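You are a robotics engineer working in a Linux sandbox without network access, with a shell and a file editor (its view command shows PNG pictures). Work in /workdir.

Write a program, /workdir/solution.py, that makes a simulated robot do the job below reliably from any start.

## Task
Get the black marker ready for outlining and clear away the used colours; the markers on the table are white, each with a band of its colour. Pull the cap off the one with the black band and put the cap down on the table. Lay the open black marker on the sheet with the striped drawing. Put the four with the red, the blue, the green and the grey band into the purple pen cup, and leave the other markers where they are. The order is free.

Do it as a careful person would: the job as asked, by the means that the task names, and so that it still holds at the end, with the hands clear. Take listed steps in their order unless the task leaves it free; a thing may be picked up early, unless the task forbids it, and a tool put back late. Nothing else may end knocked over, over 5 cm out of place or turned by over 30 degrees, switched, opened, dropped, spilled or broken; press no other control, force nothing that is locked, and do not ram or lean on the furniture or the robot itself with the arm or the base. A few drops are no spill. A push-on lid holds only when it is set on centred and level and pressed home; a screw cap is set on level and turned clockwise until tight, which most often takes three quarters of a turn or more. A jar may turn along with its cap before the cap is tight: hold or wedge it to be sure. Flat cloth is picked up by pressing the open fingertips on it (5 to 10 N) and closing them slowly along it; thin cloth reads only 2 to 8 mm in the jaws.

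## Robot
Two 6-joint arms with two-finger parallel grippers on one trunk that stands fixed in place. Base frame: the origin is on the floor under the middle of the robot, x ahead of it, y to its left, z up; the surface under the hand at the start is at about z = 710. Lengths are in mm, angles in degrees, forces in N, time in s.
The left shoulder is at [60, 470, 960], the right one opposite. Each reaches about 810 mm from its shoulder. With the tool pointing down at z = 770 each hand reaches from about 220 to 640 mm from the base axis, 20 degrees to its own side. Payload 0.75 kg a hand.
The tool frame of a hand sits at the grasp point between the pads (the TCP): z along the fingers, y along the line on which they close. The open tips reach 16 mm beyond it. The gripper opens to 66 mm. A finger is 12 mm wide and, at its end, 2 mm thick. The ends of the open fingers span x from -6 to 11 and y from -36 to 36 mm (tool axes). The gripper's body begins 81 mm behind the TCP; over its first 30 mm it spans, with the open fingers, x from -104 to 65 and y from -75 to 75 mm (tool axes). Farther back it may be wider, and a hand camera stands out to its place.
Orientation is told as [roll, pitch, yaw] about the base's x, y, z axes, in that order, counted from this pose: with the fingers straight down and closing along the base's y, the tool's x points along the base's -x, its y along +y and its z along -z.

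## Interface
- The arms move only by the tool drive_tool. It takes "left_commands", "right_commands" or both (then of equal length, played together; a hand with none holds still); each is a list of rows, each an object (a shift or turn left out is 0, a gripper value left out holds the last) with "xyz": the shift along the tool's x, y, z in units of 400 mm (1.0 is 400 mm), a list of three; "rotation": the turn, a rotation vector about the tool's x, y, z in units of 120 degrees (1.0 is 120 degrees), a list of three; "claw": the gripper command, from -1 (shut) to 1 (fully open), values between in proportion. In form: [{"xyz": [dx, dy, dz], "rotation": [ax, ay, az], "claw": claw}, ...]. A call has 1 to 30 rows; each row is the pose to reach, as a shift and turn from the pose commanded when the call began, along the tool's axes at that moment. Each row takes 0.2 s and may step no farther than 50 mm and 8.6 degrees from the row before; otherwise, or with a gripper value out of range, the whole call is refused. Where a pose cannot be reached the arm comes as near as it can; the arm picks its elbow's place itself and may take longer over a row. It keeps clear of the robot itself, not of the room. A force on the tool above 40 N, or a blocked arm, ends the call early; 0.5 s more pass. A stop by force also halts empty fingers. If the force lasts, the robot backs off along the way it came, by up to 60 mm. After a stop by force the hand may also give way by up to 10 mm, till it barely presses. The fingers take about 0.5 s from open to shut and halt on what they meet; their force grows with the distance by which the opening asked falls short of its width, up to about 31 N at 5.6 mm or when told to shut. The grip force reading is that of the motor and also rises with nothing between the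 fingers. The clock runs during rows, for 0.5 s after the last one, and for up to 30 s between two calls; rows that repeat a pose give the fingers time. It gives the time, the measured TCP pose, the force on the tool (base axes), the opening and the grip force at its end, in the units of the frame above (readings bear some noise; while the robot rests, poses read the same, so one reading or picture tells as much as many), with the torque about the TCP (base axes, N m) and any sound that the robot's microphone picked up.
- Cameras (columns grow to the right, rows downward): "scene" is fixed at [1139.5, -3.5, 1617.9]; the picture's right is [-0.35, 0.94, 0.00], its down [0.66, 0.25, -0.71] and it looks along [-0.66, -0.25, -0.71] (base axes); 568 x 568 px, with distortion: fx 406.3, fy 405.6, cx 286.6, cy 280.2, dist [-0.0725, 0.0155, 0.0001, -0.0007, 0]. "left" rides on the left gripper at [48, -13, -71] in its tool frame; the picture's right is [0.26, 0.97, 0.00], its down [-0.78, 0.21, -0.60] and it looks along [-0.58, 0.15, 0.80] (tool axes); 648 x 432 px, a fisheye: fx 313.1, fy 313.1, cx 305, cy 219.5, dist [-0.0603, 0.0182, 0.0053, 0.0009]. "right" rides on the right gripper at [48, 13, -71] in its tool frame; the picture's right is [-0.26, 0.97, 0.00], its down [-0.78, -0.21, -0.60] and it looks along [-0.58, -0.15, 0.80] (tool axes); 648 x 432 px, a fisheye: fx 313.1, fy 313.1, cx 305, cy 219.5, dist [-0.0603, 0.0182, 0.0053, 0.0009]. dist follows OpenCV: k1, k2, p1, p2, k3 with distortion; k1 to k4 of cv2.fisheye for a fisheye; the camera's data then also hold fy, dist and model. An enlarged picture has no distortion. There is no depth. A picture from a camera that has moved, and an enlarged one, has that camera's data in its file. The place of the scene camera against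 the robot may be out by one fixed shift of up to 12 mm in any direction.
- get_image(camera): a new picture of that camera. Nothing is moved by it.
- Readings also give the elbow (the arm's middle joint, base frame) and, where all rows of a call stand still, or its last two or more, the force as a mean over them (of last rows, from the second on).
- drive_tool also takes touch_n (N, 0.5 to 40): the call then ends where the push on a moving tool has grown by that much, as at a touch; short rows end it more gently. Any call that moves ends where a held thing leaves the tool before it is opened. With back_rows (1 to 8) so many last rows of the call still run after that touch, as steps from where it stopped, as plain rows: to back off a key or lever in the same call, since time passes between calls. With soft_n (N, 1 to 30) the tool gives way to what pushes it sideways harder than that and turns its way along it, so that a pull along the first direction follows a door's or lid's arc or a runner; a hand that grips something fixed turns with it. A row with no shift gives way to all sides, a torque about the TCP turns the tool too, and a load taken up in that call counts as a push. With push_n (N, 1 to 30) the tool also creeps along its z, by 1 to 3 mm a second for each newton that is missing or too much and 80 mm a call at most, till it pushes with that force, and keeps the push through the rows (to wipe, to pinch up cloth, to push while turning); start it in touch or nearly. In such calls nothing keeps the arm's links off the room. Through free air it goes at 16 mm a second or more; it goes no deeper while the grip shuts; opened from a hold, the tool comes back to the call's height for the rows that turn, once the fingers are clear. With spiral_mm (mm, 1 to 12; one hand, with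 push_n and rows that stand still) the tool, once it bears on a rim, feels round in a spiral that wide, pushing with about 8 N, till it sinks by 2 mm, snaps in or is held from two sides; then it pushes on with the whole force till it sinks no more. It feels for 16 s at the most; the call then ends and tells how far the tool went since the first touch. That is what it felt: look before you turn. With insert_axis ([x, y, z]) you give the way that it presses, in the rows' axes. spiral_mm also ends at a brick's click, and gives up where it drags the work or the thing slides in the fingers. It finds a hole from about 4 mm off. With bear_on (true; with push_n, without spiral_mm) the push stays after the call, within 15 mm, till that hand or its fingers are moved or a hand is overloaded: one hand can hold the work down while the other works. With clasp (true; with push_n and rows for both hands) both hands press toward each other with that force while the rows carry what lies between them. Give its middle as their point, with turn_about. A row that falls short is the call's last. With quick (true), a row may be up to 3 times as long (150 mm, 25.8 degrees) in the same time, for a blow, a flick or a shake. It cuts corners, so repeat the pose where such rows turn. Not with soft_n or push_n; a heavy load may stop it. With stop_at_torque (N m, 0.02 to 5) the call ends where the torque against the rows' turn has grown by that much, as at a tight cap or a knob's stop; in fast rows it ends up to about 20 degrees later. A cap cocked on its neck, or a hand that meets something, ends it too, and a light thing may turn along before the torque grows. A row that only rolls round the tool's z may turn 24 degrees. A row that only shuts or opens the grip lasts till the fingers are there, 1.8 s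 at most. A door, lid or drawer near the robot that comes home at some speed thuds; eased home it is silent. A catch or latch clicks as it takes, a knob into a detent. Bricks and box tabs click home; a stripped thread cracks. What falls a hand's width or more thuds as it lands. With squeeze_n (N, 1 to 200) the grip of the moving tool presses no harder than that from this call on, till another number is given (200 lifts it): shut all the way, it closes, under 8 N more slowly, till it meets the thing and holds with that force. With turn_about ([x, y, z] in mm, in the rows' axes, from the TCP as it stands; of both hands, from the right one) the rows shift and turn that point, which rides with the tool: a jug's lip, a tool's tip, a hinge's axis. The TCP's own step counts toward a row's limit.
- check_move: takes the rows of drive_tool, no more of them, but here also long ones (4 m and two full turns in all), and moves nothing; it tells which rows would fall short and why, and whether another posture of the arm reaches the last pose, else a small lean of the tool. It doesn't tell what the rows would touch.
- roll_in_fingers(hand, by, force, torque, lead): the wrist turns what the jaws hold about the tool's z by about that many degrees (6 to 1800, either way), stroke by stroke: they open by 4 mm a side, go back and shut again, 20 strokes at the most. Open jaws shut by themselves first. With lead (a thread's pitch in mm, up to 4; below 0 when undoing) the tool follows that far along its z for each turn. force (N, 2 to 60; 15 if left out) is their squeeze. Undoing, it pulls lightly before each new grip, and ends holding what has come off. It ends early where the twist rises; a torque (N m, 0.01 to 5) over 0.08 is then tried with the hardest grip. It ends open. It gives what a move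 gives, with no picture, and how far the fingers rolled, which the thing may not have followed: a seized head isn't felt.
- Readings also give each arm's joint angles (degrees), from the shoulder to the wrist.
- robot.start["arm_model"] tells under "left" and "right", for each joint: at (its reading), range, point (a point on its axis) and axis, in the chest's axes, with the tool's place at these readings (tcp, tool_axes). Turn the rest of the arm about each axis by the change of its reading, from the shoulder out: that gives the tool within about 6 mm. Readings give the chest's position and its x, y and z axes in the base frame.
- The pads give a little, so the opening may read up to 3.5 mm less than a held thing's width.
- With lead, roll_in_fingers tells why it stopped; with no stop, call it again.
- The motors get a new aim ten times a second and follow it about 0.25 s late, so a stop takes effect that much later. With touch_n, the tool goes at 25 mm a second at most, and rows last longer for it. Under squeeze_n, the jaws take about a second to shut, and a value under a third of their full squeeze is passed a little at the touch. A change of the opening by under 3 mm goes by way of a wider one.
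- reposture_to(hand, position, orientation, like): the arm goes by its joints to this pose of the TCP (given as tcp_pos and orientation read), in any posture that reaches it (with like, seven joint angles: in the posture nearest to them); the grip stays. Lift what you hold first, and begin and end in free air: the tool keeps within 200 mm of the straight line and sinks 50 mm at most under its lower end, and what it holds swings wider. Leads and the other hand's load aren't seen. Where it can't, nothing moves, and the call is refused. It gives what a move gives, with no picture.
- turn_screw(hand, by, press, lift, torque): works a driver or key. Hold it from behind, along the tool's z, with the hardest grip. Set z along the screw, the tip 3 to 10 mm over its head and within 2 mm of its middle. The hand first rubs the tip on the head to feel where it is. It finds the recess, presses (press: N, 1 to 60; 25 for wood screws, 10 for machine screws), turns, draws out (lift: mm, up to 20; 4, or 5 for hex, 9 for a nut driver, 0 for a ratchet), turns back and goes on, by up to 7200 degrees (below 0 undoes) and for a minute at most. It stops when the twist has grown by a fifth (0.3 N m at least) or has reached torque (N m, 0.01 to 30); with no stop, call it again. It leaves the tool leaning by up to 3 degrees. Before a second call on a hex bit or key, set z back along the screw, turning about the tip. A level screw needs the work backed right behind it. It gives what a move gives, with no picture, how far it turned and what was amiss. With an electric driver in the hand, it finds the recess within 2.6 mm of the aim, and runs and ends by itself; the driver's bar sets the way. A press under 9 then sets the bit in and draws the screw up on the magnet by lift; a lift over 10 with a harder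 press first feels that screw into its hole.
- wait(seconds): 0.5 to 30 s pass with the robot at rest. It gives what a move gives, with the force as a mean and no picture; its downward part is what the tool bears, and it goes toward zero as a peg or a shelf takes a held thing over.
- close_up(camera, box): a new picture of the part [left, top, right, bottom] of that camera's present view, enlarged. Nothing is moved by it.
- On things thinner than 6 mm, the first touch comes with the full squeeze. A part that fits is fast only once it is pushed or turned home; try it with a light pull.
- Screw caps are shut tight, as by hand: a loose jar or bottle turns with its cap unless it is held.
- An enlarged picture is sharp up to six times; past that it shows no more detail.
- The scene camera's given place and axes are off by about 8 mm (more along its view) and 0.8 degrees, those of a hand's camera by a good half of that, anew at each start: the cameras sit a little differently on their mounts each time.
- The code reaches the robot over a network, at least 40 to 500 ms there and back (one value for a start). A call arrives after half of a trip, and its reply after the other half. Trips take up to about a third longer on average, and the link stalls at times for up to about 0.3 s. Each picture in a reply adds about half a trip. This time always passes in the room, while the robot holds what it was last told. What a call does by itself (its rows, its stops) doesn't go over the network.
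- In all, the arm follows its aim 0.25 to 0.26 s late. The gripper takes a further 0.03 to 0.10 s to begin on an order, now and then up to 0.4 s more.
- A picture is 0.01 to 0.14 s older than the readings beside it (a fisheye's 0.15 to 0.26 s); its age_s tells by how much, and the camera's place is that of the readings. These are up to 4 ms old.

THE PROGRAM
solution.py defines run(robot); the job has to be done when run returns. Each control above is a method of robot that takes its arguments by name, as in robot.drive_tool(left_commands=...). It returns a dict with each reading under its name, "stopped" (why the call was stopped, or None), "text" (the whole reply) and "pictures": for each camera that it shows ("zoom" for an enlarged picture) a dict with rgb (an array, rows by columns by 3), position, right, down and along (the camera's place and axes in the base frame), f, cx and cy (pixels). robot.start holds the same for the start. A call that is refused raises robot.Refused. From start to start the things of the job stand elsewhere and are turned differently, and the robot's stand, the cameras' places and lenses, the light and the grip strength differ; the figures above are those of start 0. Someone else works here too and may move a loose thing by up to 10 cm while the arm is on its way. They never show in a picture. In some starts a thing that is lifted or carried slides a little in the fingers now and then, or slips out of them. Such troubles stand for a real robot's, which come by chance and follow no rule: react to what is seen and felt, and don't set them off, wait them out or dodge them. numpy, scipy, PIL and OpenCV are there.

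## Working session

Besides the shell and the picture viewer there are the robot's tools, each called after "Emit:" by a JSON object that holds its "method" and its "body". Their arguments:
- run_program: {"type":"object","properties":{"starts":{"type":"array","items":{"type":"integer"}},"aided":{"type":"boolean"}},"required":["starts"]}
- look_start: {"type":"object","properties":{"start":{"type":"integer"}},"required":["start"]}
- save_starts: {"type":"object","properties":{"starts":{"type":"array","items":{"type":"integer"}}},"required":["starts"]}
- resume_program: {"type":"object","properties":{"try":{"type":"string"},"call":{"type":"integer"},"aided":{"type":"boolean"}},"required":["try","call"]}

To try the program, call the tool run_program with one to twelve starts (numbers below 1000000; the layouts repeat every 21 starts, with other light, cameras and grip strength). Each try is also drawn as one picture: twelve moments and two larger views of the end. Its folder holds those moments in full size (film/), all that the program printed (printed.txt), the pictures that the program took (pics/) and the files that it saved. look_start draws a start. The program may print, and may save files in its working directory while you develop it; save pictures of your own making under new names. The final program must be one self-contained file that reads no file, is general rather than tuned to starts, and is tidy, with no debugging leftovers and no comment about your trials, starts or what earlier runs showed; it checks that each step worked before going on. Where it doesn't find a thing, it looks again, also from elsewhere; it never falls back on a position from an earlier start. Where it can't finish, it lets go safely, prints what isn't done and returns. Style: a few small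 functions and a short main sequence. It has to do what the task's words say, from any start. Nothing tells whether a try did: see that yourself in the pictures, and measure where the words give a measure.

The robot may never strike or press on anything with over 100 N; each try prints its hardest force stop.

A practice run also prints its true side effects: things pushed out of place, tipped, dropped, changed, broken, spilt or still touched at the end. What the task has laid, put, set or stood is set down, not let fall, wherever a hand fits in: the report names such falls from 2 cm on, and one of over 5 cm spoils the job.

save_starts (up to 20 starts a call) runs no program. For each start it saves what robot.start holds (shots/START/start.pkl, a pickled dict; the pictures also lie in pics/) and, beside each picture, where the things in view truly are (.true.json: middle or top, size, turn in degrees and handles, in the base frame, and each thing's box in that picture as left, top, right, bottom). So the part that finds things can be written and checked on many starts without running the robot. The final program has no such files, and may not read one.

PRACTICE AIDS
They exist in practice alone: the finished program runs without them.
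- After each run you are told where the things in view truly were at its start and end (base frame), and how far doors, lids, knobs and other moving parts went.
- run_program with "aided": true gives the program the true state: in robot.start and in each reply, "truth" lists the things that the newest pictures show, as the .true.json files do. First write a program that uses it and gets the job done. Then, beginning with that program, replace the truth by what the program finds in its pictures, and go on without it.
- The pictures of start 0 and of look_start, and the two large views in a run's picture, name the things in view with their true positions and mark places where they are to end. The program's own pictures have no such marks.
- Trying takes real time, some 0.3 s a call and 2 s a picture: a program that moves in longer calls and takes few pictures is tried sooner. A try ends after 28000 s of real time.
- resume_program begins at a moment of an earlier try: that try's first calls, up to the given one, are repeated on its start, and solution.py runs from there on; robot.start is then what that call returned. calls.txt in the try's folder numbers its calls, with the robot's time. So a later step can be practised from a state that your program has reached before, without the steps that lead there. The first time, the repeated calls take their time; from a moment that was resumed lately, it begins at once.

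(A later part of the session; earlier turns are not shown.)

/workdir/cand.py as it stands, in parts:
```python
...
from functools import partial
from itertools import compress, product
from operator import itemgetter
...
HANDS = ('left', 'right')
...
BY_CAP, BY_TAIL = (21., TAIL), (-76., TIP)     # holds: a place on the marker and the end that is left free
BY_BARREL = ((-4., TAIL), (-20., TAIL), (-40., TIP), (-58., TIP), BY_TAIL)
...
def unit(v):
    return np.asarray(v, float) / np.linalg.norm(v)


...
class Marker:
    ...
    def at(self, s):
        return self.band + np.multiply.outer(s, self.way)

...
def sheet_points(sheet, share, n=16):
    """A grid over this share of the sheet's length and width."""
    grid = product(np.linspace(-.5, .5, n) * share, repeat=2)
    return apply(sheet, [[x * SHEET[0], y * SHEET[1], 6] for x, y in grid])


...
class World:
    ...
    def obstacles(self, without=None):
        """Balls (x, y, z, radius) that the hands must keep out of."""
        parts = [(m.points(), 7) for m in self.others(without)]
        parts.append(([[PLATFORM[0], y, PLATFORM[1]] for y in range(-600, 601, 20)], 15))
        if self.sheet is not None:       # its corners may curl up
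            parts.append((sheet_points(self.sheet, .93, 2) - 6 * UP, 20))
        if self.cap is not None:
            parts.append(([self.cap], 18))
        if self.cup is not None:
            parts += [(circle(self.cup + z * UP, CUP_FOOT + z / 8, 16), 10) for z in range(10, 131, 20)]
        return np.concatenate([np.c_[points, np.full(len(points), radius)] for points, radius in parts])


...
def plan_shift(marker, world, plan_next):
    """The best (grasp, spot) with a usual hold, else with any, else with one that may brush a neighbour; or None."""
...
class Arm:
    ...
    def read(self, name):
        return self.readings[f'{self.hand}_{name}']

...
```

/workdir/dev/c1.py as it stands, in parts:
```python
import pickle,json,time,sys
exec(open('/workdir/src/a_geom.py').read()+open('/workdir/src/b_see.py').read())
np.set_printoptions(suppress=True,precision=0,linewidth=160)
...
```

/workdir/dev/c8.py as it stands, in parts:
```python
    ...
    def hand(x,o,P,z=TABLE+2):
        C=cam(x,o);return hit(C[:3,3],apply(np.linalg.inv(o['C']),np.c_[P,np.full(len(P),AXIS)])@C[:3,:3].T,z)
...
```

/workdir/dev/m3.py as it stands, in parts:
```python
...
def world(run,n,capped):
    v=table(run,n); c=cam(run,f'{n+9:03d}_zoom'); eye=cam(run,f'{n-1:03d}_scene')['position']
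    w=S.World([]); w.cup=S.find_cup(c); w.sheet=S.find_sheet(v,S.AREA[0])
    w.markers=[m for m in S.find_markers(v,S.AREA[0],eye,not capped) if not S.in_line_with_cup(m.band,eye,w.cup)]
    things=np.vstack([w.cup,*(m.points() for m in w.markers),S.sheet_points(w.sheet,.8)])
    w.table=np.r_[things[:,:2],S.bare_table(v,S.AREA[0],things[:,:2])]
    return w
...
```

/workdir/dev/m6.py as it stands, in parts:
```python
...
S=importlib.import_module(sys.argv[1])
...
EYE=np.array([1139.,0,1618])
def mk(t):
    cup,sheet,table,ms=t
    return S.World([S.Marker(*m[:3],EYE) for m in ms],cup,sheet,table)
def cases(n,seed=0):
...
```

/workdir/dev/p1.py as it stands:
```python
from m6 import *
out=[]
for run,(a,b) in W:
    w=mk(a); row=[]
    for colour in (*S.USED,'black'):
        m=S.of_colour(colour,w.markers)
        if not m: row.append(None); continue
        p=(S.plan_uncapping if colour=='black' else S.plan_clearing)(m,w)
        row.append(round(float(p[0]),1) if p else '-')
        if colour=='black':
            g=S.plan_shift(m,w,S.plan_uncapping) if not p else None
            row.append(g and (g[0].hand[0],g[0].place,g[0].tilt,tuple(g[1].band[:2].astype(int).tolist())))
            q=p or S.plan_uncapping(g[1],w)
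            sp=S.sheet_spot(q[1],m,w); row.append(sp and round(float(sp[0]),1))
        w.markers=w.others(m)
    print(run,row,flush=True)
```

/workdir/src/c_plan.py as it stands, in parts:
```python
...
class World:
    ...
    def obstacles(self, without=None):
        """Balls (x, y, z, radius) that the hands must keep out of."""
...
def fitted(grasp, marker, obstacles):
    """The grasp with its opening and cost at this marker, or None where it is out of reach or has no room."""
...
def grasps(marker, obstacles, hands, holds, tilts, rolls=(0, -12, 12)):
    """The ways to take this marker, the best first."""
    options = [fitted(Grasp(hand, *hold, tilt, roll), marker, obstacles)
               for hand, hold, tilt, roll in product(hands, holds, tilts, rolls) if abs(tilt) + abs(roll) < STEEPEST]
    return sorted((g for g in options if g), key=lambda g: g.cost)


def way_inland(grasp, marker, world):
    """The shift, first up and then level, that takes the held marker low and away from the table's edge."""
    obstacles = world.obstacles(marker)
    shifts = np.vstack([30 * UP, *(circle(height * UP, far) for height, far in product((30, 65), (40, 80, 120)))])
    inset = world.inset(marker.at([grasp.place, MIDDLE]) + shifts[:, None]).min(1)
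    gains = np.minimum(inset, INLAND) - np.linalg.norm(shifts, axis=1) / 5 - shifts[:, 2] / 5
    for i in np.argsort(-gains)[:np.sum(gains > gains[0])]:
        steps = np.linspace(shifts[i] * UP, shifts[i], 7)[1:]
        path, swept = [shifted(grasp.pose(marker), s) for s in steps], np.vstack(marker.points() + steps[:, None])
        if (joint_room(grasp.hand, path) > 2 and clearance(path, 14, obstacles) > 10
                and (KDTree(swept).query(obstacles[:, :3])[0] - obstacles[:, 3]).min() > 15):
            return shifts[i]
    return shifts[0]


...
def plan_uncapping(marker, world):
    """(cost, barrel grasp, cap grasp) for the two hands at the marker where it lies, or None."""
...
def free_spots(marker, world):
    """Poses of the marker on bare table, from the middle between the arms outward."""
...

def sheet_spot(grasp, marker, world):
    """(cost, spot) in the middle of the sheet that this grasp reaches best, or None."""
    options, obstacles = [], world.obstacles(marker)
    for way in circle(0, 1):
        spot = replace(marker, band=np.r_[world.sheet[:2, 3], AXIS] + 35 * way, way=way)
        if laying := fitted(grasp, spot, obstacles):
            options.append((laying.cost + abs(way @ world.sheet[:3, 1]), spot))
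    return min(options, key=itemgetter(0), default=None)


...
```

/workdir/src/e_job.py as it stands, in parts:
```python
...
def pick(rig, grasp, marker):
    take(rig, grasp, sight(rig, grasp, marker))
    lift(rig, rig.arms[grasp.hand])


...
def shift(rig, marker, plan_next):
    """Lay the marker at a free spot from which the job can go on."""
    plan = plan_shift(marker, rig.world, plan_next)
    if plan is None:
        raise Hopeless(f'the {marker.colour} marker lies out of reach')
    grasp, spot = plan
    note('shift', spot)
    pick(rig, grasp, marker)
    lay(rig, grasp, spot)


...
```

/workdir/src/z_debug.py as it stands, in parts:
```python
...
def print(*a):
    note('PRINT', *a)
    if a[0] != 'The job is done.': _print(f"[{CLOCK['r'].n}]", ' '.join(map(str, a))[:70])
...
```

```bash
cd /workdir; sed 's/if self.sheet is not None:       # its/if False: #/' cand.py > dev/cand0.py; python3 dev/p1.py cand0 > dev/o0.txt; diff dev/o0.txt dev/o1.txt; cat > dev/p2.py <<'E'
from m6 import *
def M(c,x,y,w): return S.Marker(c,np.array([x,y,716.]),S.unit([*w,0]),EYE)
run,(a,b)=[x for x in W if x[0].endswith('128')][0]
w=mk(a); print(w.cup,w.sheet[:2,3],[(m.colour,m.band[:2].round(),m.way[:2].round(2)) for m in w.markers])
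w.markers=[M('black',453.3,-161.5,(23.3,-97.2)),M(None,460.8,-129.4,(22,-97)),M(None,475.1,-120,(25,-97))]
m=w.markers[0]
real=S.best_spot
S.best_spot=lambda p,*a: print(len(p),[(g.hand[0],g.place,g.free_end,g.tilt,g.roll) for g in p[:5]]) or real(p,*a)
print(S.plan_shift(m,w,S.plan_uncapping))
print(S.sheet_points(w.sheet,1,2).round())
E
python3 dev/p2.py cand0;python3 dev/p2.py cand
```

```text
8c8
< 022_start131 [4.5, 4.8, 2.1, None, '-', ('r', -40.0, 22, (315, -50)), 1.3]
---
> 022_start131 [4.5, 4.8, 2.1, None, '-', ('r', -40.0, 22, (315, -25)), 1.3]
11c11
< 022_start134 [3.8, 3.7, 3.5, 0.9, '-', ('r', -40.0, 22, (290, -25)), 1.2]
---
> 022_start134 [3.8, 3.7, 3.5, 0.9, '-', ('r', -76.0, 22, (340, 125)), 0.0]
[365.82492469  65.49375225 710.        ] [ 428. -302.] [('green', array([373., 233.]), array([-0.03,  1.  ])), ('black', array([ 588., -186.]), array([0.09, 1.  ])), ('blue', array([ 576., -101.]), array([-0.95,  0.31])), ('red', array([396., -35.]), array([0.95, 0.3 ])), (None, array([ 476., -116.]), array([ 0.23, -0.97])), ('grey', array([585., -49.]), array([ 0.02, -1.  ])), (None, array([ 517., -122.]), array([ 0.21, -0.98])), (None, array([ 500., -103.]), array([ 0.2 , -0.98]))]
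20 [('r', 21.0, -96.0, 32, 0), ('r', 21.0, -96.0, 12, 0), ('r', 21.0, -96.0, 40, 0), ('r', 21.0, -96.0, 47, 0), ('r', 21.0, -96.0, 22, -11)]
36 [('r', 28.0, -96.0, 22, 0), ('r', 28.0, -96.0, 32, 0), ('r', 28.0, -96.0, 12, 0), ('r', 28.0, -96.0, 40, 0), ('r', 28.0, -96.0, 47, 0)]
36 [('r', 28.0, -96.0, 22, 0), ('r', 28.0, -96.0, 12, 0), ('r', 28.0, -96.0, 32, 0), ('r', 28.0, -96.0, 40, 0), ('r', 28.0, 36.0, 22, 0)]
None
[[ 548. -439.  716.]
 [ 339. -461.  716.]
 [ 517. -143.  716.]
 [ 308. -165.  716.]]
[365.82492469  65.49375225 710.        ] [ 428. -302.] [('green', array([373., 233.]), array([-0.03,  1.  ])), ('black', array([ 588., -186.]), array([0.09, 1.  ])), ('blue', array([ 576., -101.]), array([-0.95,  0.31])), ('red', array([396., -35.]), array([0.95, 0.3 ])), (None, array([ 476., -116.]), array([ 0.23, -0.97])), ('grey', array([585., -49.]), array([ 0.02, -1.  ])), (None, array([ 517., -122.]), array([ 0.21, -0.98])), (None, array([ 500., -103.]), array([ 0.2 , -0.98]))]
20 [('r', 21.0, -96.0, 32, 0), ('r', 21.0, -96.0, 12, 0), ('r', 21.0, -96.0, 40, 0), ('r', 21.0, -96.0, 47, 0), ('r', 21.0, -96.0, 22, -11)]
36 [('r', 28.0, -96.0, 22, 0), ('r', 28.0, -96.0, 32, 0), ('r', 28.0, -96.0, 12, 0), ('r', 28.0, -96.0, 40, 0), ('r', 28.0, -96.0, 47, 0)]
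36 [('r', 28.0, -96.0, 22, 0), ('r', 28.0, -96.0, 12, 0), ('r', 28.0, -96.0, 32, 0), ('r', 28.0, -96.0, 40, 0), ('r', 28.0, 36.0, 22, 0)]
None
[[ 548. -439.  716.]
 [ 339. -461.  716.]
 [ 517. -143.  716.]
 [ 308. -165.  716.]]
```

```bash
cd /workdir; python3 - <<'E'
p='src/c_plan.py'; s=open(p).read()
s=s.replace('''def way_inland(''','''def plan_picking(marker, world):
    """(cost, grasp) for the best plain grasp, or None."""
    options = grasps(marker, world.obstacles(marker), HANDS, (BY_CAP, BY_TAIL), (12, 22))
    return (options[0].cost, options[0]) if options else None


def way_inland(''')
open(p,'w').write(s)
p='src/e_job.py'; s=open(p).read()
s=s.replace('''    """Lay the marker at a free spot from which the job can go on."""
    plan = plan_shift(marker, rig.world, plan_next)
''','''    """Lay the marker at a free spot from which the job can go on, or else where it can be taken anew."""
    plan = plan_shift(marker, rig.world, plan_next) or plan_shift(marker, rig.world, plan_picking)
''')
open(p,'w').write(s)
E
python3 clean.py cand.py
cat >> dev/p2.py <<'E'
t=time.time(); g,spot=S.plan_shift(m,w,S.plan_picking); print(g,spot,time.time()-t)
w.markers[0]=spot; print(S.plan_uncapping(spot,w) or S.plan_shift(spot,w,S.plan_uncapping), time.time()-t)
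E
sed -i 's/^print(S.plan_shift(m,w,S.plan_uncapping))/#/' dev/p2.py; python3 dev/p2.py cand | cut -c1-400
```

```text
unused ['_', '__init__', 'run']
undefined ['trouble']
long [] 1204
[365.82492469  65.49375225 710.        ] [ 428. -302.] [('green', array([373., 233.]), array([-0.03,  1.  ])), ('black', array([ 588., -186.]), array([0.09, 1.  ])), ('blue', array([ 576., -101.]), array([-0.95,  0.31])), ('red', array([396., -35.]), array([0.95, 0.3 ])), (None, array([ 476., -116.]), array([ 0.23, -0.97])), ('grey', array([585., -49.]), array([ 0.02, -1.  ])), (None, array([ 517.
[[ 548. -439.  716.]
 [ 339. -461.  716.]
 [ 517. -143.  716.]
 [ 308. -165.  716.]]
20 [('r', 21.0, -96.0, 32, 0), ('r', 21.0, -96.0, 12, 0), ('r', 21.0, -96.0, 40, 0), ('r', 21.0, -96.0, 47, 0), ('r', 21.0, -96.0, 22, -11)]
Grasp(hand='right', place=21.0, free_end=-96.0, tilt=32, roll=0, opening=36, cost=np.float64(3.097522927283857)) Marker(colour='black', band=array([515., -25., 716.]), way=array([-0.17364818, -0.98480775,  0.        ]), eye=array([1139.,    0., 1618.]), seen=True) 4.259439468383789
36 [('r', 21.0, -96.0, 32, 0), ('r', 21.0, -96.0, 22, 0), ('r', -4.0, -96.0, 32, 0), ('l', -76.0, 36.0, 22, -11), ('r', -20.0, -96.0, 32, 0)]
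36 [('r', 19.0, -96.0, 22, 0), ('r', 19.0, -96.0, 32, 0), ('r', 28.0, -96.0, 22, 0), ('r', 28.0, -96.0, 32, 0), ('r', -4.0, -96.0, 32, 0)]
36 [('r', 28.0, -96.0, 22, 0), ('r', 28.0, -96.0, 32, 0), ('r', 19.0, -96.0, 32, 0), ('r', 19.0, -96.0, 22, 0), ('r', 19.0, -96.0, 22, 11)]
None 67.26011276245117
```

```bash
cd /workdir; cat > dev/p3.py <<'E'
from m6 import *
part=int(sys.argv[2]); T={r:a[2] for r,(a,b) in W}; stat={}; T0=time.time()
C=[c for c in cases(600,1) if c[1]=='capped']
for i,(run,kind,w,m) in enumerate(C):
    if i%2!=part or time.time()-T0>420: continue
    w.table=np.r_[w.table,T[run]]
    planner=S.plan_uncapping
    if planner(m,w): stat['d']=stat.get('d',0)+1; continue
    tiers=[]; real=S.best_spot
    S.best_spot=lambda p,*a: tiers.append(len(p)) or real(p,*a)
    t=time.time(); plan=S.plan_shift(m,w,planner); S.best_spot=real
    k=(len(tiers) if plan else 0); stat[k]=stat.get(k,0)+1
    if k!=1: print(i,run,tiers,m.at(S.MIDDLE)[:2].round(),m.way[:2].round(1),plan and (plan[0].hand[0],plan[0].place,plan[0].free_end,plan[0].tilt,plan[0].roll),round(time.time()-t),'s',flush=True)
print(stat)
E
(python3 dev/p3.py cand 0 > dev/o0.txt &  python3 dev/p3.py cand 1 > dev/o1.txt; wait); cat dev/o0.txt dev/o1.txt
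```

```text
4 022_start123 [2, 15] [463.  15.] [ 0.7 -0.7] ('r', 28.0, 36.0, 12, -22) 12 s
12 022_start125 [28, 36, 36] [500.  10.] [0.6 0.8] None 61 s
30 022_start130 [0, 1] [379. 118.] [-0.7  0.7] ('l', 28.0, 36.0, -35, 11) 6 s
32 022_start125 [8, 23, 36] [492.  85.] [-0.5 -0.9] None 39 s
{1: 16, 2: 2, 0: 2}
1 022_start124 [7, 36] [376. -12.] [-0.1 -1. ] ('l', 19.0, 36.0, 0, -22) 50 s
{2: 1, 1: 14}
```

```bash
cd /workdir; cmp solution.py solution_023.py && echo "solution.py = 023"; diff src_bak_023/c_plan.py src/c_plan.py | head -120; pgrep -af python | head
```

```text
solution.py = 023
13,15c13,34
<     def take_in(self, found, kept):
<         """Know of the found markers, and of the kept ones that are not among them."""
<         self.markers = found + [m for m in kept if not any(m.overlaps(other) for other in found)]
---
>     def take_in(self, found):
>         """Know of these markers; an earlier one that is not among them may be covered, and is still in the way."""
>         missing = self.markers
>         for new in found:
>             same = min((old for old in missing if old.colour == new.colour or new.distance(old) < 6),
>                        key=new.distance, default=None)
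>             missing = [old for old in missing if old is not same]
>         self.markers = found + [replace(old, seen=False) for old in missing]
> 
>     def others(self, marker):
>         return [m for m in self.markers if marker is None or m.colour != marker.colour]
> 
>     def resting(self, marker):
>         """The marker in space: where it seems to cross others it lies on them, and so nearer to the eye."""
>         places, needed = np.linspace(TAIL, TIP, 45), np.zeros(45)
>         for other in self.others(marker):
>             needed[KDTree(other.points()).query(marker.at(places))[0] < 5.5] = THICKNESS
>         middle, slope = min(((needed - slope * (places - MIDDLE)).max(), slope) for slope in np.arange(-20, 21) / 100)
>         ends = np.array([0, TAIL])
>         rays = marker.eye - marker.at(ends)
>         band, tail = marker.at(ends) + rays * ((middle + slope * (ends - MIDDLE)) / rays[:, 2])[:, None]
>         return replace(marker, band=band, way=unit(band - tail))
28c47
<         parts = [(m.points(), 7) for m in self.markers if without is None or m.colour != without.colour]
---
>         parts = [(m.points(), 7) for m in self.others(without)]
29a49,50
>         if self.sheet is not None:       # its corners may curl up
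>             parts.append((sheet_points(self.sheet, .93, 2) - 6 * UP, 20))
50c71
<         return self.holding(marker.at(self.place), free, np.cross(UP, free), self.roll)
---
>         return self.holding(marker.at(self.place), free, unit(np.cross(UP, free)), self.roll)
105a127,132
> 
> 
> def plan_picking(marker, world):
>     """(cost, grasp) for the best plain grasp, or None."""
>     options = grasps(marker, world.obstacles(marker), HANDS, (BY_CAP, BY_TAIL), (12, 22))
>     return (options[0].cost, options[0]) if options else None
```

```bash
cd /workdir; python3 - <<'E'
p='src/c_plan.py'; s=open(p).read()
a=s.index('def plan_picking'); b=s.index('def way_inland')
s=s[:a]+s[b:]
s=s.replace('''def sheet_spot(''','''def plan_detour(marker, world, plan_next):
    """(grasp, spot) for a first shift, after which a second can reach a spot that plan_next likes; or None."""
    def plan_second(spot, _):
        options = [(pick.cost, pick) for laying in layings if (pick := fitted(laying, spot, obstacles))]
        return min(options, key=itemgetter(0), default=None)
    obstacles = world.obstacles(marker)
    goals = islice((spot for spot in free_spots(marker, world) if plan_next(spot, world)), 3)
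    layings = [g for goal in goals for g in grasps(goal, obstacles, HANDS, BY_BARREL, (0, 22, 40), [0])[:6]]
    return plan_shift(marker, world, plan_second) if layings else None


def sheet_spot(''')
open(p,'w').write(s)
p='src/a_geom.py'; s=open(p).read()
s=s.replace('import compress, product','import compress, islice, product')
open(p,'w').write(s)
p='src/e_job.py'; s=open(p).read()
s=s.replace("plan_shift(marker, rig.world, plan_picking)","plan_detour(marker, rig.world, plan_next)")
open(p,'w').write(s)
E
python3 clean.py cand.py
cat > dev/p4.py <<'E'
from m6 import *
T={r:a[2] for r,(a,b) in W}
C=[c for c in cases(600,1) if c[1]=='capped']
def M(c,x,y,w): return S.Marker(c,np.array([x,y,716.]),S.unit([*w,0]),EYE)
for i in sys.argv[2:]:
    if i=='x':
        run,(a,b)=[x for x in W if x[0].endswith('128')][0]; w=mk(a)
        w.markers=[M(None,460.8,-129.4,(22,-97)),M(None,475.1,-120,(25,-97)),M('black',453.3,-161.5,(23.3,-97.2))]; m=w.markers[-1]
    else:
        run,kind,w,m=C[int(i)]; w.table=np.r_[w.table,T[run]]
    t=time.time(); p=S.plan_detour(m,w,S.plan_uncapping)
    print(i,p and (p[0].hand,p[0].place,p[0].tilt,p[1].band,p[1].way.round(1)),round(time.time()-t),flush=True)
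    if p:
        w.markers[-1]=p[1]; q=S.plan_shift(p[1],w,S.plan_uncapping)
        print('  then',q and (q[0].hand,q[0].place,q[0].tilt,q[1].band,q[1].way.round(1)),round(time.time()-t),flush=True)
E
(timeout 300 python3 dev/p4.py cand x 12 > dev/o0.txt & timeout 300 python3 dev/p4.py cand 32 > dev/o1.txt; wait); cat dev/o0.txt dev/o1.txt
```

```text
unused ['_', '__init__', 'run']
undefined ['trouble']
long [] 1209
x ('right', 21.0, 12, array([ 565., -275.,  716.]), array([-0.2,  1. ,  0. ])) 11
  then ('right', -76.0, 32, array([490., 100., 716.]), array([0.2, 1. , 0. ])) 35
12 ('right', -40.0, 22, array([490., -50., 716.]), array([-0.2,  1. ,  0. ])) 4
  then ('right', -76.0, 40, array([540., 125., 716.]), array([0.5, 0.9, 0. ])) 22
32 ('right', 21.0, 32, array([ 515., -275.,  716.]), array([-0.2,  1. ,  0. ])) 6
  then ('right', -76.0, 40, array([540., 125., 716.]), array([0.5, 0.9, 0. ])) 34
```

```bash
cd /workdir; python3 clean.py; cp solution.py solution_025.py; cp -r src src_bak_025; python3 -c "import solution"; grep -n "note\|snap\|FEAT\|feat\b" solution.py
```

```text
unused ['_', '__init__', 'run']
undefined ['trouble']
long [] 1209
```

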